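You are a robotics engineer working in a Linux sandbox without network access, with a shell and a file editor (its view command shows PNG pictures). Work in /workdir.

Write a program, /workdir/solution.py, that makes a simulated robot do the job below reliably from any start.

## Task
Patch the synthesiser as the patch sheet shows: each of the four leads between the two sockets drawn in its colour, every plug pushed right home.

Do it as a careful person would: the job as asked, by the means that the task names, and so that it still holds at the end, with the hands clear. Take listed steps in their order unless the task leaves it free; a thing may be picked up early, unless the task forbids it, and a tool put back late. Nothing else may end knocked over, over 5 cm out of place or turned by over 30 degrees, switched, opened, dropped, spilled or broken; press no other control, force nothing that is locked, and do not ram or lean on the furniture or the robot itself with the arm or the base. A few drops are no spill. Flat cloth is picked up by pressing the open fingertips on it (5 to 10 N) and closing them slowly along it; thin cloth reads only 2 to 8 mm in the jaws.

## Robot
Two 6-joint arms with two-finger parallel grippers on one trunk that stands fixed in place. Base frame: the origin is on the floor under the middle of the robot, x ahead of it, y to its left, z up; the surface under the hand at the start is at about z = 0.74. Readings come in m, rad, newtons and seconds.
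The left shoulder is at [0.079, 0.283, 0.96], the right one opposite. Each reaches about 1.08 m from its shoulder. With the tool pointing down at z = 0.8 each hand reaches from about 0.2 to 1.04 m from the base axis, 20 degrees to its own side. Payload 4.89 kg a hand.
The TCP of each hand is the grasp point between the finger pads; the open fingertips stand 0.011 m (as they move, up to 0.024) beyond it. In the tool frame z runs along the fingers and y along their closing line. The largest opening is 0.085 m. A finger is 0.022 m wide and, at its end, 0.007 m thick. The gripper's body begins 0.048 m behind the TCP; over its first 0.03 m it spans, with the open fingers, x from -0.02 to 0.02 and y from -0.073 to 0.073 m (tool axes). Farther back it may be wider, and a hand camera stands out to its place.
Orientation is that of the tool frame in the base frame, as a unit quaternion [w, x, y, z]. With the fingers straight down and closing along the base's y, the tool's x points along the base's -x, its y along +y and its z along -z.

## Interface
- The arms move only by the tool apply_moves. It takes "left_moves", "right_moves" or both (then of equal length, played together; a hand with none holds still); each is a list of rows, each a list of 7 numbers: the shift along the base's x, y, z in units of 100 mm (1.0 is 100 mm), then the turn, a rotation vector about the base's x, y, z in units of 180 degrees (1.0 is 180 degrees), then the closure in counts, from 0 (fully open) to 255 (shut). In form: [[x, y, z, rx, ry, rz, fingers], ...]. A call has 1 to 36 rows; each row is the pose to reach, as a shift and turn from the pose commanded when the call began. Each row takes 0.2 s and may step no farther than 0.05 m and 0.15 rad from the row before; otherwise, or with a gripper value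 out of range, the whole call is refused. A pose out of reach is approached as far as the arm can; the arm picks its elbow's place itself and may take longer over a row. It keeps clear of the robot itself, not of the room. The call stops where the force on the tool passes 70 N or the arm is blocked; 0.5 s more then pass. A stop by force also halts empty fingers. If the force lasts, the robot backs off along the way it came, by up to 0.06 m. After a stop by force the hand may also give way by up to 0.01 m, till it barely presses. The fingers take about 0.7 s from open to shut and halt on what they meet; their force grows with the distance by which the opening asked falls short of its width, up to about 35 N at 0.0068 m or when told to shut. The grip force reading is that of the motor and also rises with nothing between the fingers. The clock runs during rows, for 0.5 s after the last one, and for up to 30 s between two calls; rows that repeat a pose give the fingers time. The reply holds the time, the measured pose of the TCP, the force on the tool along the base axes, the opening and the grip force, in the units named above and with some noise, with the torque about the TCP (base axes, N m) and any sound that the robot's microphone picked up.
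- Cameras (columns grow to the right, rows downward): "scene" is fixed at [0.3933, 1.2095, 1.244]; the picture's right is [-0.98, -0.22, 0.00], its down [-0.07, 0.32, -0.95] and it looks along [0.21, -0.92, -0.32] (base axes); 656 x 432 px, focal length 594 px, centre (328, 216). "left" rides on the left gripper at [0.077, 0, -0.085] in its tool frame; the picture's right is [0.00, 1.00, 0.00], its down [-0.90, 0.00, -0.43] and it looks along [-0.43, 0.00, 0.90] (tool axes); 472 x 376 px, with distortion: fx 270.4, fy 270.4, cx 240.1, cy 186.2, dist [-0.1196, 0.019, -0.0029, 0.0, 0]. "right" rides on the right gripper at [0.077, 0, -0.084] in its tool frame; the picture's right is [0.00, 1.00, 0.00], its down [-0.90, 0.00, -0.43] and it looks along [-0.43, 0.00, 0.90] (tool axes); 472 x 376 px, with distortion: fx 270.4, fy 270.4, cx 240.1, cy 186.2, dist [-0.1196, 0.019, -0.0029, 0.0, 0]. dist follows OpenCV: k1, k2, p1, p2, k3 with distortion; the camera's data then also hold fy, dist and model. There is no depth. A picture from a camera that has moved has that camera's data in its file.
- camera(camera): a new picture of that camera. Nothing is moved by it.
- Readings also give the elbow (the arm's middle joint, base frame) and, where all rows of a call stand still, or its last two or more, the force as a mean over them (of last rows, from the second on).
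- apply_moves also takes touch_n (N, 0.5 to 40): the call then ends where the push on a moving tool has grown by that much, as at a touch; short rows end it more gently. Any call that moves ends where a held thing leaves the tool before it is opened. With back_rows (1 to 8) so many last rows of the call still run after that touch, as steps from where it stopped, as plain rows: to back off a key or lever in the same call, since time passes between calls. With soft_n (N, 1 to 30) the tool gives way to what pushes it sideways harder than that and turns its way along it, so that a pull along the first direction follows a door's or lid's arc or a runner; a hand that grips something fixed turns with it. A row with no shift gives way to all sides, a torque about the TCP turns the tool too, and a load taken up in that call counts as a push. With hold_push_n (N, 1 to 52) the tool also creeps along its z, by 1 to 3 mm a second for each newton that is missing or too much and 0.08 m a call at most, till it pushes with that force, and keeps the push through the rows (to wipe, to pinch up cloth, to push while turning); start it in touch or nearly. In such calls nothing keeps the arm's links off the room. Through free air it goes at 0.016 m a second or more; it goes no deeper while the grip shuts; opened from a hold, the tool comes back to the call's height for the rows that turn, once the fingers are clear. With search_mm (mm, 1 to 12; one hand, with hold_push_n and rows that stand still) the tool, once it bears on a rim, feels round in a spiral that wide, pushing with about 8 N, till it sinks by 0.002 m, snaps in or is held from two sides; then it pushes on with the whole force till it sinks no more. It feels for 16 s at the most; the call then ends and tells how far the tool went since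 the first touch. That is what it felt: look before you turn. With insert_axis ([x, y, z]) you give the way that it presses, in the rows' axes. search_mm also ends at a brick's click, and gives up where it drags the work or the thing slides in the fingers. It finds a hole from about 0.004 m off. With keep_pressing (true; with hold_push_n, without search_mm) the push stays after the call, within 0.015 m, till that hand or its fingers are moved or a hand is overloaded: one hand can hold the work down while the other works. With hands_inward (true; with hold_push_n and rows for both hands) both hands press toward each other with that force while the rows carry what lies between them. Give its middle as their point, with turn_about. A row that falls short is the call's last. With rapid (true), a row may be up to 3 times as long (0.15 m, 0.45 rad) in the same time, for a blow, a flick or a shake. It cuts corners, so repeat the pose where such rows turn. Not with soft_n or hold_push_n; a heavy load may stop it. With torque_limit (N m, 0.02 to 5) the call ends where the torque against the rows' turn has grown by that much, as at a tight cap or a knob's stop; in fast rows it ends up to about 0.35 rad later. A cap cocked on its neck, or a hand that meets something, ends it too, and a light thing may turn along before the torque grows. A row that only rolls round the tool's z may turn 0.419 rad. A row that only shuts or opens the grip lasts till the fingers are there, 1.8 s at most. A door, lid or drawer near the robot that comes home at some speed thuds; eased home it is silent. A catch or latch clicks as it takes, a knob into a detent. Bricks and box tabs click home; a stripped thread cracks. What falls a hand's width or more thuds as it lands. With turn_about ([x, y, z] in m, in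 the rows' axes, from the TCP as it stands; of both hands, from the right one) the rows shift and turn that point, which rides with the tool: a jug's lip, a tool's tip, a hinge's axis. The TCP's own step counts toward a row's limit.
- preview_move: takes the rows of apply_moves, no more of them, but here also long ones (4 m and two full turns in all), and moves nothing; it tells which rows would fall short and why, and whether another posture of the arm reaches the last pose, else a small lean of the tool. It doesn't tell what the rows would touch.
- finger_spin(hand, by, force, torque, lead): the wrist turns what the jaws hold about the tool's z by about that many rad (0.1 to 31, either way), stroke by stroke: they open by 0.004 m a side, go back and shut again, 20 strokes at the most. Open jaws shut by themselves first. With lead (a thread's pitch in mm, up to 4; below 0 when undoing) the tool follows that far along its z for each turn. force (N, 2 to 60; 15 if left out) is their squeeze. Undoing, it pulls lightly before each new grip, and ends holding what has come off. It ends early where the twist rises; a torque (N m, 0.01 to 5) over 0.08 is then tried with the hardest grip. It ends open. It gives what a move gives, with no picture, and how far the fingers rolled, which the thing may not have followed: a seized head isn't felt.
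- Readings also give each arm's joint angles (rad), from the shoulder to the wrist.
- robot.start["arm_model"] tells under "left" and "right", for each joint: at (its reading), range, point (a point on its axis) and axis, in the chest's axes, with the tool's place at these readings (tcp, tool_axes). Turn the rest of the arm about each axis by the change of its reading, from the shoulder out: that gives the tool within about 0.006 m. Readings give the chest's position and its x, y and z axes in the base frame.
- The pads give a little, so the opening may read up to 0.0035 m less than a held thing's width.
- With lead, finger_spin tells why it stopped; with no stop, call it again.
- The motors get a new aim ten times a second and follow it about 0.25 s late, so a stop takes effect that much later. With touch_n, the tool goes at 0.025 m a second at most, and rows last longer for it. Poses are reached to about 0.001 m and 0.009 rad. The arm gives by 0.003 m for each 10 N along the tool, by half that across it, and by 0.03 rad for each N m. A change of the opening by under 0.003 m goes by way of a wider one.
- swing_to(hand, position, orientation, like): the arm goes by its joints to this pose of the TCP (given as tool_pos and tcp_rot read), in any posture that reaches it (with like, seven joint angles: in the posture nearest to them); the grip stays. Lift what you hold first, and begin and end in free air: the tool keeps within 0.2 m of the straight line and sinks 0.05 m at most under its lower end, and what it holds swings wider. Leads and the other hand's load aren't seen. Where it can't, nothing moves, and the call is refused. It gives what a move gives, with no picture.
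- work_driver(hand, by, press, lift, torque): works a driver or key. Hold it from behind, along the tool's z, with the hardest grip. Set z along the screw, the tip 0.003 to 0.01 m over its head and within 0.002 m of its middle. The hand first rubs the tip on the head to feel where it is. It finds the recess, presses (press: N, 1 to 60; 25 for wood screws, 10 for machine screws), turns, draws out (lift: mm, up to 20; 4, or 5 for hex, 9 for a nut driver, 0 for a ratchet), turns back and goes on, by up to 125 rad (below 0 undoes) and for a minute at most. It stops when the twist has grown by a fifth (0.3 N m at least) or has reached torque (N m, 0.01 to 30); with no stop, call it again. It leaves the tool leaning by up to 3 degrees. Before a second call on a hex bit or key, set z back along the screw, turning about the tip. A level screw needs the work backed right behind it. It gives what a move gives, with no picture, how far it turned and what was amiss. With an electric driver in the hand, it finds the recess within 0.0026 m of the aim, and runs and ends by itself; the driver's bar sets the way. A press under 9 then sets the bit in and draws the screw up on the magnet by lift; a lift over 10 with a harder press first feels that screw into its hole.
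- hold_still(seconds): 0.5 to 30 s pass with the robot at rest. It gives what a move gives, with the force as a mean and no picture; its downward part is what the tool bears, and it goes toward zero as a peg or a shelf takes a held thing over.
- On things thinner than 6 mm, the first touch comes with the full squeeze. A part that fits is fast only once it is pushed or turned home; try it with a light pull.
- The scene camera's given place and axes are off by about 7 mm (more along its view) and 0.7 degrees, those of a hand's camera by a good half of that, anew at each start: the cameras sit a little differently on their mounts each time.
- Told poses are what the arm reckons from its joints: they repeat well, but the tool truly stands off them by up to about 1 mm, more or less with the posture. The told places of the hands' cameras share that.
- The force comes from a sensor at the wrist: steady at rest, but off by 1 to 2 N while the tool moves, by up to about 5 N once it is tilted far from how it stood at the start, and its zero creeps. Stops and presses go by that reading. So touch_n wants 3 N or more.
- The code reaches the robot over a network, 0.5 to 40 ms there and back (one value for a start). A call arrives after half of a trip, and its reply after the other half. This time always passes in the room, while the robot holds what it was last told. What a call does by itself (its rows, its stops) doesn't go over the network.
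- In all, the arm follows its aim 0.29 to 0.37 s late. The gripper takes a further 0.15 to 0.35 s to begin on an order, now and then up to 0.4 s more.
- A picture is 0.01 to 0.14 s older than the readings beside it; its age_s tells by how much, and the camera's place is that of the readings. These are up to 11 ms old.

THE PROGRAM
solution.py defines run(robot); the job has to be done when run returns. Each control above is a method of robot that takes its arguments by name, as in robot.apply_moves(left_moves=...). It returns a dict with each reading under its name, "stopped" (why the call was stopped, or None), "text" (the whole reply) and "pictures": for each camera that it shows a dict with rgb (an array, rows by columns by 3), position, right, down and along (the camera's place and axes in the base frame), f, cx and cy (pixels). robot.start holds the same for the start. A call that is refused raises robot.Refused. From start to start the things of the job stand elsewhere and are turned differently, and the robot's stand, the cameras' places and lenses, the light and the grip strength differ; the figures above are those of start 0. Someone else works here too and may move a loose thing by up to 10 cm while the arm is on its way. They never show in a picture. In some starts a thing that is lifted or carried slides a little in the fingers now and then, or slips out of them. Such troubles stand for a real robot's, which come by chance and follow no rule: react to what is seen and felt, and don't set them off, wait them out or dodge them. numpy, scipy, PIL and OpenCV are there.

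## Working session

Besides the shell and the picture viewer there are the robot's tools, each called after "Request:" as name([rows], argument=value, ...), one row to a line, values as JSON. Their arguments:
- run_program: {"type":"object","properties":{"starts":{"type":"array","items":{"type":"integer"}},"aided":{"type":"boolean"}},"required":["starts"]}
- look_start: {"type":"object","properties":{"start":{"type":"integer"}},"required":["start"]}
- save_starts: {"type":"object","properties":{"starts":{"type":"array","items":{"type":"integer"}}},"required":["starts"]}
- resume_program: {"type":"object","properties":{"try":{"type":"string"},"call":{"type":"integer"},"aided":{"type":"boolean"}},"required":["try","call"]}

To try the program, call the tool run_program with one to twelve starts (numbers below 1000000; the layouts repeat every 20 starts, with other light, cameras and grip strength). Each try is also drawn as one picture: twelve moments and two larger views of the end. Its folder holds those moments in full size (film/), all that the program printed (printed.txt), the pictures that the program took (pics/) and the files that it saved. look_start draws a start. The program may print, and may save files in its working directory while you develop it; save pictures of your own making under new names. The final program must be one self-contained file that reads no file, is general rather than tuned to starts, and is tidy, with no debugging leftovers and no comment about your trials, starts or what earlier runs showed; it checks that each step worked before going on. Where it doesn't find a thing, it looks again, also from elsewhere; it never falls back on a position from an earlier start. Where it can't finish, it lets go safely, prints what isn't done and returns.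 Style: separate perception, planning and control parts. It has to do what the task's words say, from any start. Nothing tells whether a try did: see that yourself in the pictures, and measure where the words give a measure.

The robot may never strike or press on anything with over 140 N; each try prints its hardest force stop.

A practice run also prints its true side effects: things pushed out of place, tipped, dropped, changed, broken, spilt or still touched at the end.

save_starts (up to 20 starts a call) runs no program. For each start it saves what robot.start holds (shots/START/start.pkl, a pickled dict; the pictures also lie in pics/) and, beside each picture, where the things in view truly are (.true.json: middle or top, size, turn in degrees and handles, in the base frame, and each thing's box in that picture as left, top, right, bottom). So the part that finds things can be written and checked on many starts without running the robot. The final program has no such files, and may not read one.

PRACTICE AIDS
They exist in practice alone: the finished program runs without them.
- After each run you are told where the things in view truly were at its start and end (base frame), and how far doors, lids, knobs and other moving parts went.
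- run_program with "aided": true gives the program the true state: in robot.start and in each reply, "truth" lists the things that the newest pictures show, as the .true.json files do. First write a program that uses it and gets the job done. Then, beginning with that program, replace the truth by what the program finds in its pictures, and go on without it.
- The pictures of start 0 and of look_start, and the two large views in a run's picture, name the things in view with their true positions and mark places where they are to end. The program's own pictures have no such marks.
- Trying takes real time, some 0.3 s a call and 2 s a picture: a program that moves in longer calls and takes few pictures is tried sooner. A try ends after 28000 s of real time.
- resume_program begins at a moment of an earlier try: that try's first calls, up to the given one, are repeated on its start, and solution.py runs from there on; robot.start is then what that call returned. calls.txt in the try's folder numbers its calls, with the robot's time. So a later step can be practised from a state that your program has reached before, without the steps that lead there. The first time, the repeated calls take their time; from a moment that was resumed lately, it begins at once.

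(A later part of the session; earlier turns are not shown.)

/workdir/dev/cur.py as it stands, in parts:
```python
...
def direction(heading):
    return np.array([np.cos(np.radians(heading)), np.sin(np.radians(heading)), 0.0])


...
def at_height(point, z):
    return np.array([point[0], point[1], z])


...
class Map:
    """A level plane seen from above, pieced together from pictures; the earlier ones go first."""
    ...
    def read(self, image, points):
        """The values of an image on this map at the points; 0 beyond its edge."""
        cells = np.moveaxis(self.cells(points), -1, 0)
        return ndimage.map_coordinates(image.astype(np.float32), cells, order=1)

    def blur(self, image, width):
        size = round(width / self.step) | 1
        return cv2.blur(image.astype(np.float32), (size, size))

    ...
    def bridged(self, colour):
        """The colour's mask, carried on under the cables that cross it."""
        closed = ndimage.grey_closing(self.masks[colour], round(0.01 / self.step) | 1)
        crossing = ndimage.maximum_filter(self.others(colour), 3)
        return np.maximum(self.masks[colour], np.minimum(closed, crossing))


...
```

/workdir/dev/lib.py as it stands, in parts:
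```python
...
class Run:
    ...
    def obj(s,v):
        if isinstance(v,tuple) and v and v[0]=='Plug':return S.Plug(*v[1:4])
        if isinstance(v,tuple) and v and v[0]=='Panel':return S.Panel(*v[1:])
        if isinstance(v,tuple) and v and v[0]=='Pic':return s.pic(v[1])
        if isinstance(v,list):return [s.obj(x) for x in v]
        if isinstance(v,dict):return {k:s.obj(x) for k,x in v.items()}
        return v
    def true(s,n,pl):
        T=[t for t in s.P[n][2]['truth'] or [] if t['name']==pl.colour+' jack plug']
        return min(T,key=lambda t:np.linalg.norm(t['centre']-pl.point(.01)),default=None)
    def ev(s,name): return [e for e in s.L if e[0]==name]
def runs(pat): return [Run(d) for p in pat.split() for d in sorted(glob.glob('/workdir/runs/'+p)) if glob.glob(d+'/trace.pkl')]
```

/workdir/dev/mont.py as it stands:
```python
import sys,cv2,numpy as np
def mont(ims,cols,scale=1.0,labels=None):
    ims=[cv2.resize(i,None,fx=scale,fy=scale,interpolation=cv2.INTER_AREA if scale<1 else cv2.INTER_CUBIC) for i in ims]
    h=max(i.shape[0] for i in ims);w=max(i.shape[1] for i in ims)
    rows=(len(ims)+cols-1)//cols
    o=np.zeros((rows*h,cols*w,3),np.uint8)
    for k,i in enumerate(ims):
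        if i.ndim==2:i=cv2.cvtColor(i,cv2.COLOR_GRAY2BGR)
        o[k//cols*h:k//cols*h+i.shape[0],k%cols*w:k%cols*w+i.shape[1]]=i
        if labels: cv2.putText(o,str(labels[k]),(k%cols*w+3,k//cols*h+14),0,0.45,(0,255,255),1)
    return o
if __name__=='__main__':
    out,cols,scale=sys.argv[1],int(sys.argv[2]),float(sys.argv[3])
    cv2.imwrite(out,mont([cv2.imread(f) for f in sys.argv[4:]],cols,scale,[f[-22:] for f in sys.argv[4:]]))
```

```bash
cd /workdir && cat src/f_control.py
```

```text
# ------------------------------------------------------------------------------------------------
# Control
# ------------------------------------------------------------------------------------------------

CAMERA_PLACE = np.array([0.077, 0.0, -0.085])
CAMERA_SLANT = 25.5
FINGERTIP = np.array([0.011, 0.0, 0.011])
FULL_OPENING = 0.085
GRIP_DEPTH = 0.0185
GRIP_BEHIND = 0.002
PRESSING_Z = LYING_Z + 0.015
CARRY_Z = SOCKET_Z + 0.02
STAND_OFF = SHAFT_END + 0.012
SEATING_PUSH = 14.0
MOST_PUSH = 22.0
MOST_STEPS = 36


class Setback(Exception):
    """A step didn't work out; the table has to be looked at anew."""


def tool_rotation(yaw, pitch=0.0, roll=0.0):
    """Fingers down, camera behind them looking along yaw; pitch swings the fingers forward."""
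    return Rotation.from_euler("ZYZ", [yaw, 180.0 - pitch, -roll], degrees=True)


class Hand:
    """One arm with its gripper and camera."""

    def __init__(self, robot, side):
        self.robot, self.side = robot, side
        self.readings = robot.start
        self.opening = FULL_OPENING
        self.mount = np.zeros(6)
        self.heard_snap = False

    @property
    def position(self):
        return np.array(self.readings[f"{self.side}_tool_pos"])

    @property
    def rotation(self):
        return Rotation.from_quat(np.roll(self.readings[f"{self.side}_tcp_rot"], -1))

    @property
    def force(self):
        return np.array(self.readings[f"{self.side}_contact_force"])

    @property
    def width(self):
        return self.readings[f"{self.side}_width"]

    def yaw(self, rotation, position):
        """The tool's yaw, counted the way that the wrist can turn at this place."""
        bearing = heading_of(position - ARM_BASES[self.side]) + (12 if self.side == "left" else -12)
        return bearing + wrap(heading_of(rotation.apply([0, 1, 0])) - 90.0 - bearing)

    def shift(self, by, yaw=0.0, lean=np.zeros(3), stride=0.04, settle=0, **options):
        """Shift and turn the tool from its last aim. Tells whether it went all the way."""
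        turn = abs(np.radians(yaw)) + np.linalg.norm(lean)
        count = max(1, int(np.ceil(max(np.linalg.norm(by) / stride, turn / 0.13))))
        shares = np.minimum(np.arange(count + settle + 1) / count, 1.0)[:, None]
        turns = Rotation.from_rotvec(shares * np.radians(yaw) * UP) * Rotation.from_rotvec(shares * lean)
        closure = int(round(255 * (1 - self.opening / FULL_OPENING)))
        per_call = 36 if turn < 3.0 else 22
        for begin in range(0, count + settle, per_call):
            rows = [[*(10 * (shares[row] - shares[begin]) * by).tolist(),
                     *((turns[row] * turns[begin].inv()).as_rotvec() / np.pi).tolist(), closure]
                    for row in range(begin + 1, min(begin + per_call, count + settle) + 1)]
            self.readings = self.robot.apply_moves(**{f"{self.side}_moves": rows}, **options)
            self.heard_snap |= "snap" in self.readings["text"]
            if self.readings["stopped"] or "out of reach" in self.readings["text"]:
                return False
        return True

    def move(self, position, rotation, **options):
        """Take the tool straight to a pose. Tells whether it went all the way."""
        yaw = self.yaw(rotation, position) - self.yaw(self.rotation, self.position)
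        lean = Rotation.from_euler("z", -yaw, degrees=True) * rotation * self.rotation.inv()
        return self.shift(position - self.position, yaw, lean.as_rotvec(), **options)

    def open_to(self, opening):
        self.opening = opening
        self.shift(np.zeros(3), settle=3)

    def picture(self):
        data = self.robot.camera(camera=self.side)["pictures"][self.side]
        return Picture(data, self.mount, self.position + self.rotation.apply(FINGERTIP))

    def look_from(self, position, rotation):
        if not self.move(position, rotation, settle=2):
            self.shift(np.zeros(3), settle=1)
        return self.picture()


def view_of(target, distance, yaw, pitch, roll=0.0, above_middle=3.0):
    """The tool's pose that shows the target so many degrees above the middle of the picture."""
    rotation = tool_rotation(yaw, pitch, roll)
    slant = np.radians(CAMERA_SLANT - above_middle)
    sight = distance * np.array([-np.sin(slant), 0.0, np.cos(slant)])
    return target - rotation.apply(CAMERA_PLACE + sight), rotation


class Worker:
    """Does the looking and the steps, with one hand at a time while the other waits aside."""

    def __init__(self, robot):
        self.hands = {side: Hand(robot, side) for side in ARM_BASES}
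        self.hand = None
        self.panel = Panel(0.76, 0.0, 0.0)
        self.held = None
        self.held_offset = None

    def park(self, hand):
        hand.opening = FULL_OPENING
        if hand.position[2] < TABLE_Z + 0.15:
            hand.shift(0.12 * UP)
        aside = 0.58 if hand.side == "left" else -0.58
        hand.move(np.array([0.5, aside + self.panel.y / 2, TABLE_Z + 0.31]), tool_rotation(0.0))

    def take_hand(self, *places, side=None):
        """Go on with a hand that reaches the places, by choice the one that is at work."""
        def strain(hand):
            beyond = max(overreach(hand.side, place) for place in places)
            return max(beyond, -0.02) + 0.001 * (hand is not self.hand)

        chosen = self.hands[side] if side else min(self.hands.values(), key=strain)
        for hand in self.hands.values():
            if hand is not chosen and self.hand in (hand, None):
                self.park(hand)
        self.hand = chosen

    def look_from(self, position, rotation):
        self.take_hand(position + 0.242 * (rotation.apply([0, 0, -1]) - UP))
        self.hand.opening = FULL_OPENING
        return self.hand.look_from(position, rotation)

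    def sweep(self):
        """Places at which to look for the panel: where it is believed to be, then round that."""
        for out, left in itertools.product((0.0, 0.1, -0.1), (0.0, 0.14, -0.14)):
            yield self.panel.shifted(out, left)

    def calibrate(self, side):
        """Find the sockets, and from several views of them how this hand's camera truly sits."""
        self.take_hand(side=side)
        for guess in self.sweep():
            middle = guess.point(0.0, 0.0, SOCKET_Z)
            first = self.hand.look_from(*view_of(middle, 0.34, guess.heading, 35.0))
            panel = find_panel(first, guess)
            if panel is None:
                continue
            middle = panel.point(0.0, 0.04 if side == "left" else -0.04, SOCKET_Z)
            pictures = [self.hand.look_from(*view_of(middle, 0.2, panel.heading + yaw, pitch, roll, 0.0))
                        for yaw, pitch, roll in ((30, 30, 20), (-30, 30, -20), (0, 8, 0))]
            fitted = calibrate([first, *pictures], panel)
            if fitted:
                self.hand.mount, self.panel = fitted
                return
        raise Setback("the synthesiser's sockets were not found")

    def read_patch(self):
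        for left, distance, pitch in ((0.0, 0.36, 55), (-0.06, 0.4, 48), (0.06, 0.4, 48), (0.0, 0.46, 40)):
            target = self.panel.point(-0.22, left, TABLE_Z + 0.24)
            patch = read_sheet(self.look_from(*view_of(target, distance, self.panel.heading, pitch)),
                               self.panel)
            if patch:
                return patch
        raise Setback("the patch sheet could not be read")

    def look_at_panel(self):
        """Find the panel again; gives the plugs that stick in it."""
        views = [(self.panel, 0.25, 15.0), (self.panel, 0.25, 30.0)]
        for guess, distance, pitch in views + [(guess, 0.29, 22.0) for guess in self.sweep()]:
            middle = guess.point(0.0, 0.0, SOCKET_Z)
            picture = self.look_from(*view_of(middle, distance, guess.heading, pitch))
            found = read_sockets(picture, self.panel) or find_moved_panel(picture, guess)
            if found:
                self.panel, seated = found
                return seated
        raise Setback("the synthesiser's sockets were not found")

    def survey(self):
        """Look over the panel and the table, also from the sides if a plug is missing."""
        seated = self.look_at_panel()
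        pictures = []
        for left in (0.0, 0.27, -0.27):
            pictures = [self.look_from(self.panel.point(out, left, TABLE_Z + 0.295),
                                       tool_rotation(self.panel.heading, pitch))
                        for out, pitch in ((0.08, 0.0), (0.29, -8.0))] + pictures
            scene = find_leads(pictures, self.panel, seated, strict=True)
            if all(lead.whole for lead in scene.leads.values()):
                return scene
        return find_leads(pictures, self.panel, seated, strict=False)

    @property
    def held_plug(self):
        """Where the held plug should now be."""
        rotation = self.hand.rotation
        return replace(self.held, centre=self.hand.position + rotation.apply(self.held_offset),
                       heading=heading_of(rotation.apply([-1, 0, 0])))

    def check_hold(self):
        if self.hand.width < 2 * BARREL_RADIUS - 0.004:
            raise Setback(f"the {self.held.colour} plug is not in the fingers")

    def close_on(self, plug):
        """Shut the fingers on the barrel, which lies between them."""
        self.held = plug
        self.held_offset = self.hand.rotation.inv().apply(plug.centre - self.hand.position) * [1, 0, 1]
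        self.hand.heard_snap = False
        self.hand.open_to(0.0)
        self.check_hold()

    def press_level(self):
        """Stroke down the barrel in a light grip, so that it lies flat on the table."""
        self.hand.open_to(2 * BARREL_RADIUS - 0.002)
        for _ in range(3):
            if self.hand.shift((PRESSING_Z - self.hand.position[2]) * UP, stride=0.0012, settle=1):
                break

    def reach_down(self, plug, left, right, short=0.0):
        """Bring the fingers down beside the barrel, so far to the left and right of its axis."""
        hand = self.hand
        hand.opening = left + right
        place = plug.point(-GRIP_BEHIND, (left - right) / 2) + (GRIP_DEPTH + short) * UP
        rotation = tool_rotation(plug.heading)
        hand.move(place + 0.035 * UP, rotation, stride=0.025, settle=2)
        if not hand.move(place, rotation, stride=0.003, touch_n=4):
            hand.shift(0.0003 * max(hand.force[2], 0.0) * UP)
        if np.linalg.norm(hand.position - place) > 0.005:
            raise Setback(f"the fingers could not get down beside the {plug.colour} plug")

    def grip_seated(self, plug, destination):
        """Grip a plug that sticks in a socket, with a hand that also reaches the destination."""
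        over = plug.centre + 0.12 * UP
        self.take_hand(over, destination)
        self.hand.opening = 0.026
        self.hand.move(over, tool_rotation(plug.heading))
        self.reach_down(plug, 0.013, 0.013)
        self.close_on(plug)

    def pick_up(self, plug, destination):
        """Grip a loose plug and lift it, first drawing its shaft out from under any cable."""
        over = plug.point(0.05) + 0.125 * UP
        self.take_hand(over, destination)
        self.hand.opening = 0.04
        found, chart = find_plug_near(self.hand.look_from(over, tool_rotation(plug.heading)), plug)
        if not found:
            raise Setback(f"the {plug.colour} plug is not where it was seen")
        self.reach_down(found, *np.clip(np.array(room_beside(chart, found)) - 0.009, 0.009, 0.014), short=0.0015)
        self.press_level()
        self.close_on(found)
        self.hand.shift((self.hand.position[2] - PRESSING_Z + 0.001) * UP)
        if other_lead_at_shaft(chart, found):
            self.bring(self.held_plug.point(-0.036) + 0.001 * UP)
        self.bring(at_height(self.held_plug.centre, CARRY_Z))

    def bring(self, centre, heading=None, stride=0.005, settle=0):
        """Take the held barrel to a place, unless it meets something or is lost on the way."""
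        rotation = tool_rotation(self.held_plug.heading if heading is None else heading)
        self.hand.move(centre - rotation.apply(self.held_offset), rotation, stride=stride,
                       settle=settle, touch_n=7)
        self.check_hold()
        if self.hand.readings["stopped"]:
            raise Setback(f"the {self.held.colour} lead caught on something")

    def set_down(self, goal):
        """Lay the held plug on the table, first drawing it clear of the panel."""
        out, left = self.panel.local(self.held_plug.centre)
        if out < STAND_OFF and abs(left) < SYNTH_HALF_WIDTH:
            self.hand.shift((out - STAND_OFF) * self.panel.inward, stride=0.002, touch_n=MOST_PUSH)
        if np.linalg.norm((goal.centre - self.held_plug.centre)[:2]) > 0.01:
            self.bring(at_height(goal.centre, CARRY_Z), goal.heading)
        self.hand.shift((LYING_Z + 0.001 - self.held_plug.centre[2]) * UP, stride=0.003, touch_n=4)
        self.release()

    def release(self):
        """Open the fingers a little and lift them clear."""
        self.held = None
        self.hand.open_to(max(self.hand.opening, self.hand.width + 0.008))
        if self.hand.position[2] < TABLE_Z + 0.12:
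            self.hand.shift((TABLE_Z + 0.13 - self.hand.position[2]) * UP, stride=0.02)

    def line_up(self, socket):
        """Hold the plug before the socket and set it in line by sight."""
        front = self.panel.socket(socket) - STAND_OFF * self.panel.inward
        self.bring(at_height(front, CARRY_Z), self.panel.heading)
        self.bring(front, self.panel.heading, settle=2)
        picture = self.hand.picture()
        view = view_held(picture, self.held_plug)
        if (view is None or view.hooked or abs(view.ahead) > 0.005 or abs(view.stretch) > 0.006
                or self.hand.width > 2 * BARREL_RADIUS + 0.0015):
            raise Setback(f"the {self.held.colour} plug sits badly in the fingers")
        nuts = self.panel.local(find_nuts(picture, self.panel, half_height=0.014))[:, 1]
        left = min(nuts, key=lambda nut: abs(nut - socket_left(socket)), default=np.inf)
        if abs(left - socket_left(socket)) > 0.005:
            raise Setback(f"socket {socket + 1} is not where it was seen")
        self.held_offset = self.held_offset + [0.0, np.clip(view.left, -0.0006, 0.0006), 0.0]
        self.bring(self.panel.point(SHAFT_END + 0.006, left, SOCKET_Z), self.panel.heading, settle=1)

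    def advance_to(self, gap, **options):
        return self.hand.shift((self.panel.gap(self.held_plug) - gap) * self.panel.inward, **options)

    def regrip(self):
        """Let the socket set the plug straight, and take it anew."""
        out, left = self.panel.local(self.held_plug.centre)
        plug = self.panel.plug(self.held.colour, max(out, BARREL_HALF), left, SOCKET_Z)
        self.ease_off()
        self.hand.open_to(2 * BARREL_RADIUS + 0.008)
        self.hand.move(plug.point(-GRIP_BEHIND) + GRIP_DEPTH * UP, tool_rotation(plug.heading), settle=1)
        self.close_on(plug)

    def enter(self, socket):
        """Slide the tip into the socket; if it bears on the rim, feel round for the hole."""
        smooth = self.advance_to(0.017, stride=0.0015, settle=2, touch_n=8)
        if not smooth:
            self.check_hold()
            self.hand.shift(np.zeros(3), settle=3, hold_push_n=12, search_mm=6,
                            insert_axis=self.panel.inward.tolist())
        self.check_hold()
        if self.panel.gap(self.held_plug) > 0.022:
            raise Setback(f"the {self.held.colour} plug did not go into socket {socket + 1}")
        if not self.hand.heard_snap and (not smooth or abs(self.held_plug.centre[2] - SOCKET_Z) > 0.0015):
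            self.regrip()

    def push(self):
        return -self.hand.force @ self.panel.inward

    def ease_off(self):
        self.hand.shift(-0.0002 * self.push() * self.panel.inward)

    def push_to_stop(self):
        """Push in small steps till the plug bears on its stop. Tells whether it snapped in."""
        self.advance_to(min(0.001, self.panel.gap(self.held_plug)), stride=0.0015, settle=2, touch_n=16)
        for _ in range(25):
            gap = self.panel.gap(self.held_plug)
            if self.push() > (SEATING_PUSH if self.hand.heard_snap or gap < 0.001 else MOST_PUSH) or gap < -0.005:
                break
            self.hand.shift(0.001 * self.panel.inward, settle=2)
        return self.hand.heard_snap

    def push_home(self, tries=2):
        """Push the plug right home and let go; if no snap is heard, push again with a new grip."""
        while not self.push_to_stop() and (tries := tries - 1):
            self.regrip()
        self.ease_off()
        self.release()

    def carry(self, step, planner):
        """Lift the lead till it hangs free, and lay it out again at a clear spot."""
        self.pick_up(step.plug, laying_path(step.spot, step.end)[0] + GRIP_DEPTH * UP)
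        top = at_height(self.held_plug.centre, HANG_Z)
        while overreach(self.hand.side, top) > 0 or self.panel.local(top)[0] < 0.1:
            top -= 0.01 * direction(heading_of(top - ARM_BASES[self.hand.side]))
        self.bring(top - GRIP_DEPTH * UP, self.panel.heading, settle=3)
        spot = planner.landing(step, other_leads(planner.scene, self.hand.picture(), step.plug.colour))
        for place, settle in zip(laying_path(spot, step.end), (8, 2, 0, 0, 0)):
            self.bring(place, self.panel.heading, settle=settle)
        self.set_down(spot.loose[step.end])

    def do(self, step, planner):
        """Do one step. If it fails, lay down what is held, so that the step can be planned anew."""
        try:
            if isinstance(step, Carry):
                self.carry(step, planner)
            elif isinstance(step, Shift):
                self.grip_seated(step.plug, step.goal.centre)
                self.set_down(step.goal)
            elif isinstance(step, PushHome):
                self.grip_seated(step.plug, step.plug.centre)
                self.push_home(tries=1)
            else:
                self.pick_up(step.plug, self.panel.socket(step.socket))
                self.line_up(step.socket)
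                self.enter(step.socket)
                self.push_home()
        except Setback as setback:
            print(f"Trying again: {setback}.")
            self.let_go(planner.resting_place(step.plug, step.socket) if isinstance(step, Connect)
                        else step.plug)

    def let_go(self, place):
        try:
            if self.held:
                self.check_hold()
                self.set_down(place)
                return
        except Setback:
            pass
        self.release()


def patch_synthesiser(worker):
    """Do the job; gives what is left undone."""
    worker.calibrate("left")
    worker.calibrate("right")
    patch = worker.read_patch()
    tried = Counter()
    scene = worker.survey()
    for _ in range(MOST_STEPS):
        planner = Planner(scene, patch, tried)
        step = planner.next_step()
        if step is None:
            break
        tried[planner.kind_of(step)] += 1
        worker.do(step, planner)
        scene = worker.survey()
    return unfinished(scene, patch)


def run(robot):
    worker = Worker(robot)
    try:
        undone = patch_synthesiser(worker)
    except (Setback, robot.Refused) as trouble:
        undone = [str(trouble)]
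        if worker.held:
            worker.let_go(worker.held)
    worker.park(worker.hand)
    print("Not done: " + "; ".join(undone) if undone else "All four leads are patched and pushed home.")
```

```bash
cd /workdir && cat src/e_plan.py && cat src/b_see.py
```

```text
# ------------------------------------------------------------------------------------------------
# Planning
# ------------------------------------------------------------------------------------------------

ARM_BASES = {"left": np.array([0.06, 0.42, 0.96]), "right": np.array([0.06, -0.42, 0.96])}
HANG_Z = TABLE_Z + 0.435
LAY_WIDTH = 0.07
HOME_GAP = 0.0012


def overreach(side, position):
    """By how much a place lies beyond the easy reach of the tool, held upright."""
    offset = position + 0.242 * UP - ARM_BASES[side]
    return np.hypot(np.hypot(*offset[:2]) - 0.11, offset[2]) - 0.795


@dataclass(frozen=True, eq=False)
class Connect:
    """Put a loose plug into a socket."""
    plug: Plug
    socket: int


@dataclass(frozen=True, eq=False)
class PushHome:
    """Push on a plug that stands out of its socket."""
    plug: Plug
    socket: int


@dataclass(frozen=True, eq=False)
class Shift:
    """Lay one plug down at the goal, pulling it from its socket if it is in one."""
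    plug: Plug
    goal: Plug


@dataclass(frozen=True, eq=False)
class Carry:
    """Lift a whole lead by its left (0) or right (1) plug and lay it out as the spot shows."""
    plug: Plug
    end: int
    spot: Lead


def lead_between(left, right):
    """The shape that a lead takes between two plugs."""
    t = np.linspace(0, 1, 30)[:, None]
    for handle in np.arange(0.02, 0.2, 0.005):
        cable = ((1 - t) ** 3 * left.point(BOOT_END) + t ** 3 * right.point(BOOT_END)
                 + 3 * t * (1 - t) * ((1 - t) * left.point(BOOT_END - handle)
                                      + t * right.point(BOOT_END - handle)))
        if np.linalg.norm(np.diff(cable, axis=0), axis=1).sum() > CABLE_LENGTH:
            break
    return Lead(np.vstack([left.axis[::3], cable, right.axis[::3]]), (left, right))


def laying_path(spot, end):
    """The way of the held barrel that sets the hanging plug on its tip, tips it over and lays
    the cable out in a loop."""
    held, hanging = spot.loose[end], spot.loose[1 - end]
    return [hanging.point(ahead) + height * UP
            for ahead, height in ((0.12, 0.355), (0.12, 0.295), (0.02, 0.27), (0.0, 0.195))
            ] + [held.centre + 0.02 * UP]


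def nearness(points, others, margin):
    """1 where two sets of points meet as seen from above, 0 where they keep the margin."""
    return max(0.0, 1.0 - cdist(points[:, :2], others[:, :2]).min(initial=margin) / margin)


def finger_crowding(plug, shape):
    fingers = plug.point(np.linspace(-0.012, 0.008, 3)[:, None], [-0.015, 0.015])
    return nearness(fingers.reshape(-1, 3), shape, 0.013)


def clash(lead, other):
    """How much two leads are in each other's way; it is worst at plugs yet to be gripped."""
    return (0.6 * nearness(lead.shape, other.shape, 0.02)
            + sum(1.5 * nearness(plug.axis, second.shape, 0.03)
                  for first, second in ((lead, other), (other, lead)) for plug in first.loose))


class Planner:
    """Finds the next step toward the patch. Costs are counted in carries of a lead."""

    def __init__(self, scene, patch, tried):
        self.scene, self.panel, self.patch, self.tried = scene, scene.panel, patch, tried
        self.finished = {colour: replace(lead_between(*(self.home(colour, end) for end in (0, 1))),
                                         loose=()) for colour in patch}
        spots = (self.spot(out, left) for out in (0.2, 0.25) for left in np.arange(-0.4, 0.401, 0.02))
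        self.spots = [spot for spot in spots if scene.has_room_for(spot.shape)] or [self.spot(0.2, 0.0)]
        self.clash = functools.cache(clash)
        for name in ("half_done", "lift_cost", "connect_cost", "connect_clash", "reach_cost"):
            setattr(self, name, functools.cache(getattr(self, name)))

    def spot(self, out, left):
        """A lead as it lies once it has been laid out there."""
        return lead_between(*(self.panel.plug("", out, left + side * LAY_WIDTH / 2) for side in (1, -1)))

    def home(self, colour, end):
        return self.panel.plug(colour, BARREL_HALF, socket_left(self.patch[colour][end]), SOCKET_Z)

    def kind_of(self, step):
        """The key under which the tries of such a step are counted."""
        if isinstance(step, Connect):
            return Connect, step.plug.colour, self.patch[step.plug.colour].index(step.socket)
        if isinstance(step, Carry):
            return Carry, step.plug.colour, step.end
        return type(step), step.socket if isinstance(step, PushHome) else step.plug.colour

    def next_step(self):
        """Mend what is wrong, finish what is begun, else begin the cheapest way to do the rest."""
        for colour, lead in self.scene.leads.items():
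            for socket, plug in lead.seated.items():
                if socket not in self.patch[colour]:
                    return Shift(plug, self.resting_place(plug, socket))
                if self.panel.gap(plug) > HOME_GAP and self.tried[PushHome, socket] < 2:
                    return PushHome(plug, socket)
        for colour, lead in self.scene.leads.items():
            if len(lead.seated) == 1:
                return self.second_end(colour, lead)
        for lead in self.scene.leads.values():
            if len(lead.loose) == 1:
                return self.fetch(lead)
        return self.search()

    def second_end(self, colour, lead):
        """Connect the lead's other plug; if that can't be had, unplug it to begin again."""
        ((socket, plug),) = lead.seated.items()
        end = 1 - self.patch[colour].index(socket)
        if lead.loose and self.tried[Connect, colour, end] < 4 * (1 + self.tried[Shift, colour]):
            return Connect(lead.loose[0], self.patch[colour][end])
        return Shift(plug, self.resting_place(plug, socket))

    def fetch(self, lead):
        """Carry a lead into the open by the only plug of it that shows."""
        others = [other for other in self.scene.leads.values() if other is not lead]
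        spot = min(self.spots, key=lambda spot: (
            sum(clash(spot, other) for other in others) + self.reach_cost(lead, 0, spot)
            + abs(self.panel.local(spot.shape)[:, 1].mean())))
        return Carry(lead.loose[0], 0, spot)

    def resting_place(self, plug, socket):
        """A clear place on the table for the plug, near the socket and its lead's other plug."""
        lead = self.scene.leads[plug.colour]
        mates = [other for other in lead.plugs if other is not plug]
        obstacles = np.vstack([mate.axis for mate in mates]
                              + [other.shape for other in self.scene.leads.values() if other is not lead])

        def cost(place):
            pull = max((np.linalg.norm(place.centre - mate.centre) for mate in mates), default=0.0)
            return (nearness(place.axis, obstacles, 0.02) + finger_crowding(place, obstacles)
                    + 2 * np.linalg.norm(place.centre - self.panel.socket(socket))
                    + 50 * max(0.0, pull - 0.72 * CABLE_LENGTH))

        return min((self.panel.plug(plug.colour, out, socket_left(socket) + aside)
                    for out in np.arange(0.08, 0.23, 0.01) for aside in np.arange(-0.1, 0.101, 0.01)), key=cost)

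    def half_done(self, colour, lead, end):
        """Where the other plug comes to lie as this end goes in: it swings out and is dragged."""
        home, mate = self.home(colour, end), lead.loose[1 - end]
        way = mate.point(0.0, 0.04 if end else -0.04) - at_height(home.centre, LYING_Z)
        pull = np.linalg.norm(way)
        swing = np.interp(pull, [0.1, 0.25], [10.0, 80.0]) * (1 if end else -1)
        return Plug(colour, at_height(home.centre, LYING_Z) + way * min(1.0, 0.21 / pull),
                    self.panel.heading + swing), pull

    def lift_cost(self, lead, end, other_colour, other):
        """The cost, as far as one other lead goes, of gripping this end and pulling it away."""
        cost = 2.0 * finger_crowding(lead.loose[end], other.shape)
        if other is self.scene.leads[other_colour]:
            cost += sum(0.6 + 1.2 * (along if end else 1 - along)
                        for colour, along in lead.under if colour == other_colour)
        if other is lead:
            knuckles = lead.loose[end].point([[-0.02], [0.02]], [-0.06, 0.06])
            cost += 60 * max(0.0, -self.panel.clearance(knuckles).min())
        return cost

    def connect_cost(self, colour, lead, end):
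        """The cost of patching a lead from where it lies, this end first, on an empty table."""
        _, pull = self.half_done(colour, lead, end)
        spread = (self.panel.local(lead.loose[1 - end].centre)
                  - self.panel.local(self.home(colour, end).centre))[1] * (1 if end else -1)
        askew = max(abs(wrap(plug.heading - self.panel.heading)) for plug in lead.loose)
        return (0.5 * pull + 60 * max(0.0, pull - 0.27) + 40 * max(0.0, 0.045 - spread)
                + max(0.0, askew - 55) / 15 + 2.0 * lead.crossed + 0.5 * self.tried[Connect, colour, end])

    def connect_clash(self, colour, lead, end, other):
        """What another lead adds to that cost."""
        mate, _ = self.half_done(colour, lead, end)
        dragged = np.linspace(lead.loose[1 - end].axis[::6], mate.axis[::6], 4).reshape(-1, 3)
        cost = 0.4 * nearness(dragged, other.shape, 0.025) + 0.8 * finger_crowding(mate, other.shape)
        return cost + (self.clash(self.finished[colour], other) if other.loose else 0.0)

    def reach_cost(self, lead, end, spot):
        places = (lead.loose[end].point(0.06) + 0.12 * UP, laying_path(spot, end)[0] + 0.02 * UP)
        return 100 * max(0.0, min(max(overreach(side, place) for place in places) for side in ARM_BASES))

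    def options(self, leads):
        """The steps worth trying with the leads lying so: (cost, step, colour, its lead after)."""
        for colour, lead in leads.items():
            if not lead.loose:
                continue
            others = [other for other in leads.values() if other is not lead]

            def patching(lying, end):
                return (self.connect_cost(colour, lying, end)
                        + sum(self.connect_clash(colour, lying, end, other) for other in others))

            lifting = [sum(self.lift_cost(lead, end, *item) for item in leads.items()) for end in (0, 1)]
            end = min((0, 1), key=lambda end: lifting[end] + patching(lead, end))
            yield (lifting[end] + patching(lead, end), Connect(lead.loose[end], self.patch[colour][end]),
                   colour, self.finished[colour])
            carries = {}
            for spot in self.spots:
                cost, end = min((lifting[end] + self.reach_cost(lead, end, spot)
                                 + 0.15 * self.tried[Carry, colour, end] ** 2, end) for end in (0, 1))
                cost += 1.0 + sum(self.clash(spot, other) for other in others)
                carries[spot] = (cost, Carry(lead.loose[end], end, spot), colour, spot)
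            merits = [lambda spot: min(patching(spot, 0), patching(spot, 1))]
            merits += [lambda spot, left=left: 2 * abs(self.panel.local(spot.shape)[:, 1].mean() - left)
                       for left in (0.3, -0.32)]
            for merit in merits if carries else ():
                yield carries[min(carries, key=lambda spot: carries[spot][0] + merit(spot))]

    def search(self):
        """The first step of the cheapest series of steps that patches all leads (A*)."""
        order = itertools.count()
        queue = [(0.0, next(order), 0.0, None, self.scene.leads)]
        visited = set()
        while True:
            _, _, spent, first, leads = heapq.heappop(queue)
            if not any(lead.loose for lead in leads.values()):
                return first
            if tuple(leads.values()) in visited:
                continue
            visited.add(tuple(leads.values()))
            for cost, step, colour, lead in self.options(leads):
                after = {**leads, colour: lead}
                to_come = sum(min(1.0, self.connect_cost(name, lying, 0), self.connect_cost(name, lying, 1))
                              for name, lying in after.items() if lying.loose)
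                heapq.heappush(queue, (spent + cost + to_come, next(order), spent + cost,
                                       first or step, after))

    def landing(self, step, obstacles):
        """The step's spot, or a clear one near it if other leads have been dragged there."""
        lead, others = self.scene.leads[step.plug.colour], Lead(obstacles)
        return min(self.spots, key=lambda spot: (
            clash(spot, others) + self.reach_cost(lead, step.end, spot) + 0.4 * (spot is not step.spot)
            + 2 * np.linalg.norm(spot.shape[0] - step.spot.shape[0])))


def unfinished(scene, patch):
    """In words, what the scene lacks of the patch."""
    lacks = []
    for colour, sockets in patch.items():
        seated = scene.leads[colour].seated if colour in scene.leads else {}
        for socket in sockets:
            if socket not in seated:
                lacks.append(f"no {colour} plug seen in socket {socket + 1}")
            elif scene.panel.gap(seated[socket]) > HOME_GAP:
                lacks.append(f"the {colour} plug in socket {socket + 1} is not right home")
    return lacks


# ------------------------------------------------------------------------------------------------
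# Perception
# ------------------------------------------------------------------------------------------------

class Picture:
    """A hand camera's picture. mount is that camera's shift and turn from its told place."""

    def __init__(self, data, mount, fingertip=None):
        self.rgb = np.asarray(data["rgb"], np.float32)
        self.balanced = white_balanced(self.rgb)
        self.focal = np.array([data["f"], data.get("fy", data["f"])])
        self.middle = np.array([data["cx"], data["cy"]])
        self.distortion = np.array(data.get("dist", np.zeros(5)), float)
        self.told_position = np.array(data["position"], float)
        self.told_axes = np.array([data["right"], data["down"], data["along"]], float)
        self.set_mount(mount)
        self.clear_rows = len(self.rgb) if fingertip is None else self.project(fingertip)[1]

    def set_mount(self, mount):
        self.position = self.told_position + mount[:3] @ self.told_axes
        self.axes = Rotation.from_rotvec(mount[3:]).as_matrix() @ self.told_axes

    def project(self, points):
        """Pixels of the points; those far outside the view land outside the picture."""
        seen = (np.asarray(points) - self.position) @ self.axes.T
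        x, y = np.moveaxis(np.clip(seen[..., :2] / np.maximum(seen[..., 2:], 1e-6), -2, 2), -1, 0)
        k1, k2, p1, p2, k3 = self.distortion
        r = x * x + y * y
        gain = 1 + r * (k1 + r * (k2 + r * k3))
        bent = np.stack([x * gain + 2 * p1 * x * y + p2 * (r + 2 * x * x),
                         y * gain + 2 * p2 * x * y + p1 * (r + 2 * y * y)], axis=-1)
        return bent * self.focal + self.middle

    def shows(self, points):
        """Whether the points fall in the part of the picture that the fingers leave clear."""
        pixels = self.project(points)
        return np.all((pixels > 1) & (pixels < [self.rgb.shape[1] - 2, self.clear_rows - 2]), axis=-1)

    def to_level(self, points, z):
        """Where the lines of sight through the points meet the level z."""
        rays = np.asarray(points) - self.position
        return self.position + rays * (z - self.position[2]) / rays[..., 2:]

    def sample(self, grid, image=None):
        """The picture, or an image of its size, as it shows on a grid of points."""
        pixels = self.project(grid).astype(np.float32)
        return cv2.remap(self.rgb if image is None else image, pixels, None, cv2.INTER_LINEAR)


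def match_round(image, profile, radius, least):
    """Sub-pixel (row, column) and score of the spots that look like a round pattern.

    profile gives the pattern's brightness at a distance in pixels from its middle."""
    span = np.arange(-radius, radius + 1)
    pattern = profile(np.hypot(*np.meshgrid(span, span))).astype(np.float32)
    pattern = cv2.GaussianBlur(pattern, (0, 0), 1.2)
    pattern = (pattern - pattern.mean()) / pattern.std()
    variance = cv2.blur(image ** 2, pattern.shape) - cv2.blur(image, pattern.shape) ** 2
    score = cv2.filter2D(image, -1, pattern / pattern.size) / np.sqrt(np.maximum(variance, 2.0))
    tops = (score == ndimage.maximum_filter(score, radius)) & (score > least)
    spots = []
    for row, column in np.argwhere(tops[1:-1, 1:-1]) + 1:
        lines = np.array([score[row - 1:row + 2, column], score[row, column - 1:column + 2]])
        curve = 2 * lines[:, 1] - lines[:, 0] - lines[:, 2]
        if curve.min() > 0:
            place = (lines[:, 2] - lines[:, 0]) / (2 * curve) + [row, column]
            spots.append([*place, score[row, column]])
    return np.array(sorted(spots, key=lambda spot: -spot[2])[:90]).reshape(-1, 3)


def find_nuts(picture, panel, half_width=0.25, half_height=0.035):
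    """Where the nuts of empty sockets show on the plane of the panel."""
    step = 0.0005
    left = np.arange(-half_width, half_width, step)
    z = SOCKET_Z + np.arange(-half_height, half_height, step)
    face = picture.sample(panel.point(0.0, left[None, :], z[:, None])).mean(axis=2)
    spots = match_round(face, lambda r: (r > HOLE_RADIUS / step) & (r < NUT_RADIUS / step),
                        round(1.25 * NUT_RADIUS / step), 0.72)
    return panel.point(0.0, left[0] + spots[:, 1] * step, z[0] + spots[:, 0] * step)


def find_row(points, worth, least_pitch, most_pitch, slack):
    """The points of most worth that stand evenly spaced on a line, as {place in the row: index}.

    The points have to be sorted along the row. Places may be empty, but not the first."""
    rows = [{}]
    for first, last in itertools.combinations(range(len(points)), 2):
        offsets = points - points[first]
        length = np.linalg.norm(offsets[last])
        for gaps in range(1, SOCKETS):
            if least_pitch < length / gaps < most_pitch:
                places = np.clip(np.round(offsets @ offsets[last] / length ** 2 * gaps), 0, gaps)
                miss = np.linalg.norm(offsets - np.outer(places / gaps, offsets[last]), axis=1)
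                rows.append({int(places[i]): i for i in np.flatnonzero(miss < slack)})
    return max(rows, key=lambda row: sum(worth[i] for i in row.values()))


def fit_panel(marks):
    """The panel whose sockets lie on the marks, given as {socket: place}; a few may be off."""
    sockets, places = list(marks), np.array(list(marks.values()))[:, :2]
    leftward, middle = np.polyfit(socket_left(sockets), places, 1)

    def errors(values):
        return (Panel(*values).socket(sockets)[:, :2] - places).ravel() / 0.0005

    first_fit = [*middle, heading_of(leftward) - 90.0]
    return Panel(*least_squares(errors, first_fit, loss="soft_l1", x_scale="jac").x)


def find_panel(picture, guess, plugs=()):
    """Look for the row of sockets near a guess; None unless both of its ends show.

    plugs may stand for the sockets that they hide."""
    marks = np.reshape([plug.point(BARREL_HALF) for plug in plugs], (-1, 3))
    for out in sorted(np.arange(-4, 5) * 0.03, key=abs):
        nuts = find_nuts(picture, guess.shifted(out, 0.0), half_width=0.4, half_height=0.05)
        nuts = picture.to_level(nuts, SOCKET_Z)
        marks = np.vstack([marks, nuts[cdist(nuts, marks).min(axis=1, initial=1.0) > 0.003]])
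        marks = marks[np.argsort(-guess.local(marks)[:, 1])]
        row = find_row(marks, np.ones(len(marks)), 0.88 * SOCKET_PITCH, 1.12 * SOCKET_PITCH,
                       0.006 if plugs else 0.004)
        if len(row) >= SOCKETS - 3 and SOCKETS - 1 in row:
            return fit_panel({socket: marks[index] for socket, index in row.items()})
    return None


def sight_sockets(picture, panel):
    """The empty sockets that the picture shows about where expected, as {index: pixel}."""
    sighted = {}
    for nut in find_nuts(picture, panel):
        left = panel.local(picture.to_level(nut, SOCKET_Z))[1]
        index = nearest_socket(left)
        if abs(left - socket_left(index)) < 0.42 * SOCKET_PITCH:
            sighted.setdefault(index, picture.project(nut))
    return sighted


def calibrate(pictures, panel):
    """The camera's mount and the panel that fit the sockets in all pictures; None if none do."""
    mount_spread = np.array([0.004] * 3 + [0.007] * 3)
    pixel_spread = 0.3
    sightings = []

    def errors(values):
        misses = [values[:6] / mount_spread]
        for picture, sighted in sightings:
            picture.set_mount(values[:6])
            expected = picture.project(Panel(*values[6:]).socket(list(sighted)))
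            misses.append((expected - list(sighted.values())).ravel() / pixel_spread)
        return np.concatenate(misses)

    values = np.array([0.0] * 6 + [panel.x, panel.y, panel.heading])
    for picture in pictures:
        picture.set_mount(values[:6])
        sighted = sight_sockets(picture, Panel(*values[6:]))
        if len(sighted) < 3:
            return None
        sightings.append((picture, sighted))
        values = least_squares(errors, values, loss="soft_l1", x_scale="jac").x
    if np.percentile(np.abs(errors(values)[6:]), 85) * pixel_spread > 1.0:
        return None
    return values[:6], Panel(*values[6:])


def hue_and_saturation(rgb):
    hsv = cv2.cvtColor(np.atleast_3d(rgb).astype(np.float32), cv2.COLOR_RGB2HSV)
    return hsv[..., 0], hsv[..., 1]


def read_sheet(picture, panel):
    """The two sockets that the sheet draws in each colour; None if it can't be read.

    The sheet stands behind the synthesiser and draws the sockets as bright dots on a dark strip."""
    step = 0.001
    left = np.arange(0.3, -0.3, -step)
    z = TABLE_Z + np.arange(0.1, 0.38, step)
    sheet = picture.sample(panel.point(-0.22, left[None, :], z[:, None]))
    bright = sheet.max(axis=2)
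    for radius in (9, 7, 11):
        spots = match_round(bright, lambda r: r < radius, radius + 4, 0.55)
        spots = spots[np.argsort(spots[:, 1])]
        row = find_row(spots[:, :2], spots[:, 2] ** 2, 2.6 * radius, 5.5 * radius, radius)
        if len(row) < SOCKETS or spots[list(row.values()), 2].min() < 0.64:
            continue
        dots = np.round(spots[list(row.values()), :2]).astype(int)
        around = sheet[max(dots[:, 0].min() - 5 * radius, 0):dots[:, 0].max() + 5 * radius,
                       dots[0, 1]:dots[-1, 1]]
        paper = np.percentile(around.reshape(-1, 3), 85, axis=0)
        inks = cv2.blur(sheet, (radius, radius))[dots[:, 0], dots[:, 1]] / paper
        hue, saturation = (value[0] for value in hue_and_saturation(inks[None]))
        patch = {colour: [] for colour in HUES}
        for index in np.sort(np.argsort(-saturation)[:2 * len(HUES)]):
            colour = min(HUES, key=lambda name: abs(wrap(hue[index] - HUES[name])))
            if saturation[index] > 0.25:
                patch[colour].append(int(index))
        if all(len(sockets) == 2 for sockets in patch.values()):
            return patch
    return None
```

```bash
cd /workdir && cat tmp/t16.py tmp/t12.py dev/ed.py dev/faults.py | head -220; ls; nproc
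```

```text
import sys;sys.path.insert(0,'/workdir/dev')
from lib import *
E={};H={};bad=[]
for R in runs(sys.argv[1]):
  fault=False
  for e in R.L:
    if e[0]=='next_step':fault=False
    if e[0]=='fault' and e[1] in('slide','offgrip'):fault=True
    if e[0] in('view_held','find_plug_near'):
        p,x=R.obj(e[1]);n=e[1][0][1];t=R.true(n,x)
        if e[0]=='find_plug_near':
            f,ch=S.find_plug_near(p,x)
            if not f or not t:bad.append((R.name[9:],n,'none'));continue
            d=(f.point(.01)-t['centre'])*1e3;v=[d@S.direction(f.heading),d@S.direction(f.heading+90),(f.heading-t['yaw']+180)%180-90];E.setdefault(x.colour,[]).append(v)
            if np.abs(v).max()>3:bad.append((R.name[9:],n,x.colour[0],np.round(v,1).tolist()))
        elif not fault:
            v=S.view_held(p,x)
            if not v:bad.append((R.name[9:],n,'heldnone'));continue
            H.setdefault(x.colour,[]).append([v.ahead*1e3,v.left*1e3,v.stretch*1e3,v.hooked])
            if max(abs(v.ahead),abs(v.stretch))>.0035 or v.hooked:bad.append((R.name[9:],n,'held',np.round(H[x.colour][-1],1).tolist()))
for D in(E,H):
    for c,v in D.items():print(c,len(v),np.mean(v,0).round(1),np.std(v,0).round(1),np.abs(v).max(0).round(1))
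print(len(bad),bad[:14])
import sys;sys.path.insert(0,'/workdir/dev')
from lib import *
import inspect
s=inspect.getsource(S.find_plugs).replace('> 1.45','> 0.9').replace('plugs.append(Plug(','SC.append(score.max());plugs.append(Plug(').replace('def find_plugs','def fp')
S.SC=[];exec(s,S.__dict__)
A=[];B=[]
for R in runs(sys.argv[1]):
    for e in R.ev('find_leads'):
        P,q,seated=R.obj(e[1]);ch=S.map_table(P,q);al=S.find_table(ch,q)&(q.clearance(ch.grid)>.004);n=e[1][0][0][1]
        for c in S.HUES:
            own=[p for p in seated.values() if p.colour==c];k=2-len(own)
            if not k:continue
            S.SC.clear();pl=S.fp(ch,c,al);sh=[P[0].to_level(p.centre,S.LYING_Z) for p in own]
            L=[(sc,p) for sc,p in zip(S.SC,pl) if all(np.linalg.norm(p.centre-x)>.02 for x in sh)]+[(0,None)]*3
            A.append((L[k-1][0],L[k][0]))
            old=e[2]['leads'].get(c);d=max(min(np.linalg.norm(o[2]-p.centre) for _,p in L[:k] if p) for o in old['loose']) if old else -1
            if L[k-1][0]<1.8 or L[k][0]>1.4 or d>.004 or d<0:print(R.name,n,c,k,np.round([x[0] for x in L[:k+1]],2),L[k][1] and np.round(q.local(L[k][1].centre),2),round(d*1e3))
    for e in R.ev('find_plug_near'):
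        p,x=R.obj(e[1]);ch=S.Map([p],x.centre,(.08,.08),.001);S.SC.clear();S.fp(ch,x.colour,np.linalg.norm(ch.grid-x.centre,axis=2)<.025);B.append(S.SC[0] if S.SC else 0)
A=np.array(A);print(np.percentile(A[:,0],[0,1,5,50]),np.percentile(A[:,1],[50,95,99,100]),np.sort(B)[:8])
def sub(f,a,b):
    f='/workdir/'+f;s=open(f).read();assert s.count(a)==1,(f,a,s.count(a));open(f,'w').write(s.replace(a,b))
def between(f,a,b,new):
    f='/workdir/'+f;s=open(f).read();i=s.index(a);j=s.index(b,i+1) if b else len(s);open(f,'w').write(s[:i]+new+s[j:])


# ---- fault injection ----
import random as _rnd
_run2 = run
def run(robot):
    rnd = _rnd.Random(int(np.asarray(robot.start['pictures']['left']['rgb']).sum()))
    kinds = ['drop_high', 'drop_low', 'wrong', 'short', 'offgrip', 'panel', 'drop_lay', 'slide']
    rnd.shuffle(kinds); todo = kinds[:5]; on = {}
    def note(k): _LOG.append(('fault', k)); print('FAULT', k)
    do, bring, line_up, push_home, reach_down = Worker.do, Worker.bring, Worker.line_up, Worker.push_home, Worker.reach_down
    def _do(s, step, planner):
        on.clear()
        fit = ['drop_high', 'drop_lay'] if isinstance(step, Carry) else ['drop_low', 'wrong', 'short', 'offgrip', 'panel', 'slide'] if isinstance(step, Connect) else []
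        c = [k for k in todo if k in fit]
        if c and rnd.random() < (0.8 if isinstance(step, Carry) else 0.5):
            k = c[0]
            if k == 'wrong':
                used = {x for l in planner.scene.leads.values() for x in l.seated}
                free = [x for x in (step.socket - 1, step.socket + 1) if 0 <= x < 10 and x not in used]
                if free: step = Connect(step.plug, rnd.choice(free))
                else: k = None
            if k: todo.remove(k); on[k] = 0; note(k)
        do(s, step, planner)
    def drop(s):
        s.hand.open_to(0.03); s.hand.open_to(0.0); s.check_hold()
    def _bring(s, centre, *a, **k):
        z = s.held_plug.centre[2]
        if 'drop_high' in on and centre[2] > 1.0:
            bring(s, s.held_plug.centre + (centre - s.held_plug.centre) * rnd.uniform(.3, 1), *a, **k); drop(s)
        if 'drop_lay' in on and z > 1.0 and centre[2] < z - .04 and rnd.random() < .7: drop(s)
        if 'drop_low' in on and z > 0.78:
            bring(s, s.held_plug.centre + (centre - s.held_plug.centre) * rnd.uniform(.4, 1), *a, **k); drop(s)
        bring(s, centre, *a, **k)
    def _line_up(s, socket):
        if 'panel' in on:
            a = rnd.uniform(-90, 90) + 180 * (rnd.random() < .3); d = rnd.uniform(.03, .1) * direction(a)
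            p = s.panel.shifted(d[0], d[1]); s.panel = Panel(p.x, p.y, p.heading + rnd.uniform(-6, 6)); note(str(d.round(3)))
        if 'slide' in on:
            d = np.array([rnd.uniform(-.004, .004), 0, rnd.uniform(-.004, .002)]); s.held_offset = s.held_offset + d; note(str(d.round(4)))
        line_up(s, socket)
    def _push_home(s, **k):
        if 'short' in on:
            s.advance_to(rnd.uniform(.002, .014), stride=.0015, settle=2); s.ease_off(); s.release()
        else: push_home(s, **k)
    def _reach_down(s, plug, *a, **k):
        if 'offgrip' in on: plug = replace(plug, centre=plug.point(rnd.choice([-.008, .008])))
        reach_down(s, plug, *a, **k)
    Worker.do, Worker.bring, Worker.line_up, Worker.push_home, Worker.reach_down = _do, _bring, _line_up, _push_home, _reach_down
    _run2(robot)
dev
pics
runs
shots
solution.py
src
start0
tmp
2
```

```bash
cd /workdir && cat dev/lib.py | head -60 && ls runs | tail -30 && time python tmp/t16.py '009_* 010_*' 2>&1 | tail -12
```

```text
import sys,glob,types,numpy as np,cv2,pickle,time
sys.path.insert(0,'/workdir/dev')
from geo import loadlog,pic
from mont import mont
np.set_printoptions(suppress=True,linewidth=200,precision=4)
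src=''.join(open(f).read() for f in sorted(glob.glob('/workdir/src/*.py')))
open('/workdir/dev/cur.py','w').write(src)
import cur as S
RUNS=sorted(glob.glob('/workdir/runs/00[67]_*'))
def true_panel(L):
    t=[t for l in L for t in l['truth'] if t['name']=='patch synthesiser'][0]
    a=t['yaw']+90;c=np.array(t['centre'])-S.direction(a)*.0575
    return S.Panel(c[0],c[1],a)
def bgr(im,g=1): return np.ascontiguousarray(np.clip(im[...,::-1]*g,0,255).astype(np.uint8))
def draw(sc,step=None,extra=()):
    ch=sc.chart;im=bgr(ch.rgb);im[~sc.table]//=2
    def px(X): return [tuple(int(round(v)) for v in c[::-1]) for c in np.reshape(ch.cells(X),(-1,2))]
    for c,l in sc.leads.items():
        for u in px(l.shape):cv2.circle(im,u,0,(255,255,255))
        for k,p in enumerate((*l.loose,*l.seated.values())):cv2.line(im,*px(p.point([0,.046])),(255,0,255) if k==0 else (0,0,0),1)
    if step is not None:
        cv2.circle(im,px(step.plug.centre)[0],12,(0,255,255))
        if hasattr(step,'spot'):
            for u in px(step.spot.shape):cv2.circle(im,u,1,(0,255,255))
        if hasattr(step,'socket'):cv2.circle(im,px(sc.panel.socket(step.socket))[0],5,(0,255,255))
    return np.ascontiguousarray(im[::-1,::-1][50:,60:-60])
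def say(sc,st):
    if st is None:return 'none'
    return type(st).__name__[:4]+' '+st.plug.colour[:1]+(' %d'%st.socket if hasattr(st,'socket') else '%d->%s'%(st.end,np.round(sc.panel.local((st.spot.loose[0].centre+st.spot.loose[1].centre)/2),2)) if hasattr(st,'spot') else '')
class Run:
    def __init__(s,d):
        s.d=d=glob.glob('/workdir/runs/'+d)[0] if not d.startswith('/') else d;s.name=d.split('/')[-1]
        s.L=pickle.load(open(d+'/trace.pkl','rb'));s.P=[e for e in s.L if e[0]=='pic']
        s.F=sorted((f for f in glob.glob(d+'/pics/*.png') if '/000_' not in f),key=lambda f:int(f.split('/')[-1].split('_')[0]))
    def pic(s,n):
        e=s.P[n][2];p=S.Picture(dict(e['cam'],rgb=cv2.imread(s.F[n])[...,::-1]),e['mount']);p.clear_rows=e['clear'];return p
    def obj(s,v):
        if isinstance(v,tuple) and v and v[0]=='Plug':return S.Plug(*v[1:4])
        if isinstance(v,tuple) and v and v[0]=='Panel':return S.Panel(*v[1:])
        if isinstance(v,tuple) and v and v[0]=='Pic':return s.pic(v[1])
        if isinstance(v,list):return [s.obj(x) for x in v]
        if isinstance(v,dict):return {k:s.obj(x) for k,x in v.items()}
        return v
    def true(s,n,pl):
        T=[t for t in s.P[n][2]['truth'] or [] if t['name']==pl.colour+' jack plug']
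        return min(T,key=lambda t:np.linalg.norm(t['centre']-pl.point(.01)),default=None)
    def ev(s,name): return [e for e in s.L if e[0]==name]
def runs(pat): return [Run(d) for p in pat.split() for d in sorted(glob.glob('/workdir/runs/'+p)) if glob.glob(d+'/trace.pkl')]
007_start104
007_start207
007_start23
007_start25
007_start26
007_start308
007_start32
007_start36
008_start104
008_start2
009_start40
009_start41
009_start43
009_start45
009_start46
009_start47
009_start49
009_start52
009_start53
009_start55
009_start56
009_start57
010_start62
010_start64
010_start68
010_start70
010_start71
010_start74
010_start78
010_start79
red 86 [0.2 0.  0.1] [0.5 0.7 0.4] [1.6 2.  1.2]
yellow 80 [ 0.3 -0.1  0.2] [0.6 0.8 0.6] [1.4 2.3 1.8]
green 48 [-0.1  0.3  0.1] [0.7 0.7 0.6] [1.7 1.9 1.7]
blue 68 [ 0.4  0.1 -0.1] [1.4 0.7 0.5] [10.4  1.7  1.3]
green 40 [ 0.2  0.3 -1.2  0. ] [0.6 0.4 0.4 0. ] [1.4 1.1 2.  0. ]
yellow 51 [ 0.5  0.  -1.1  0. ] [1.1 0.6 1.1 0. ] [2.4 1.1 4.2 0. ]
blue 38 [-0.3  0.3 -1.4  0. ] [0.8 0.4 0.5 0. ] [2.3 1.  2.3 0. ]
red 38 [ 0.8  0.3 -0.8  0. ] [0.6 0.4 0.5 0. ] [2.7 1.3 2.5 0. ]
3 [('47', 37, 'b', [10.4, -0.3, -0.6]), ('64', 133, 'held', [-0.2, -1.1, -4.2, 0.0]), ('64', 182, 'held', [-2.2, -1.1, -3.7, 0.0])]
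real	0m50.480s
user	0m50.283s
sys	0m0.364s
```

```bash
cd /workdir && cat > tmp/t17.py <<'E'
import sys;sys.path.insert(0,'/workdir/dev')
from lib import *
V=[]
for R in runs(sys.argv[1]):
  for e in R.ev('find_plug_near'):
    p,x=R.obj(e[1]);n=e[1][0][1];t=R.true(n,x)
    if not t:continue
    ch=S.Map([p],x.centre,(.08,.08),.001)
    c=S.at_height(np.array(t['centre'])-.01*S.direction(x.heading),S.LYING_Z)
    m=ch.bridged(x.colour)
    V.append((round(float(ch.read(ch.blur(m,.009),c[None])[0]),2),round(float(ch.read(ch.blur(m,.013),c[None])[0]),2),R.name,n,x.colour))
print(sorted(V)[:14])
E
python tmp/t17.py '009_* 010_*'
```

```text
[(0.43, 0.48, '010_start64', 132, 'yellow'), (0.51, 0.57, '010_start64', 165, 'yellow'), (0.55, 0.62, '010_start74', 36, 'blue'), (0.56, 0.63, '010_start64', 59, 'blue'), (0.57, 0.6, '010_start64', 12, 'yellow'), (0.59, 0.64, '010_start79', 58, 'blue'), (0.66, 0.68, '010_start74', 21, 'yellow'), (0.66, 0.71, '009_start53', 52, 'blue'), (0.68, 0.76, '009_start47', 37, 'blue'), (0.7, 0.73, '010_start74', 41, 'blue'), (0.7, 0.74, '009_start40', 32, 'blue'), (0.71, 0.7, '010_start74', 60, 'yellow'), (0.71, 0.72, '010_start68', 68, 'blue'), (0.75, 0.74, '010_start64', 108, 'yellow')]
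```

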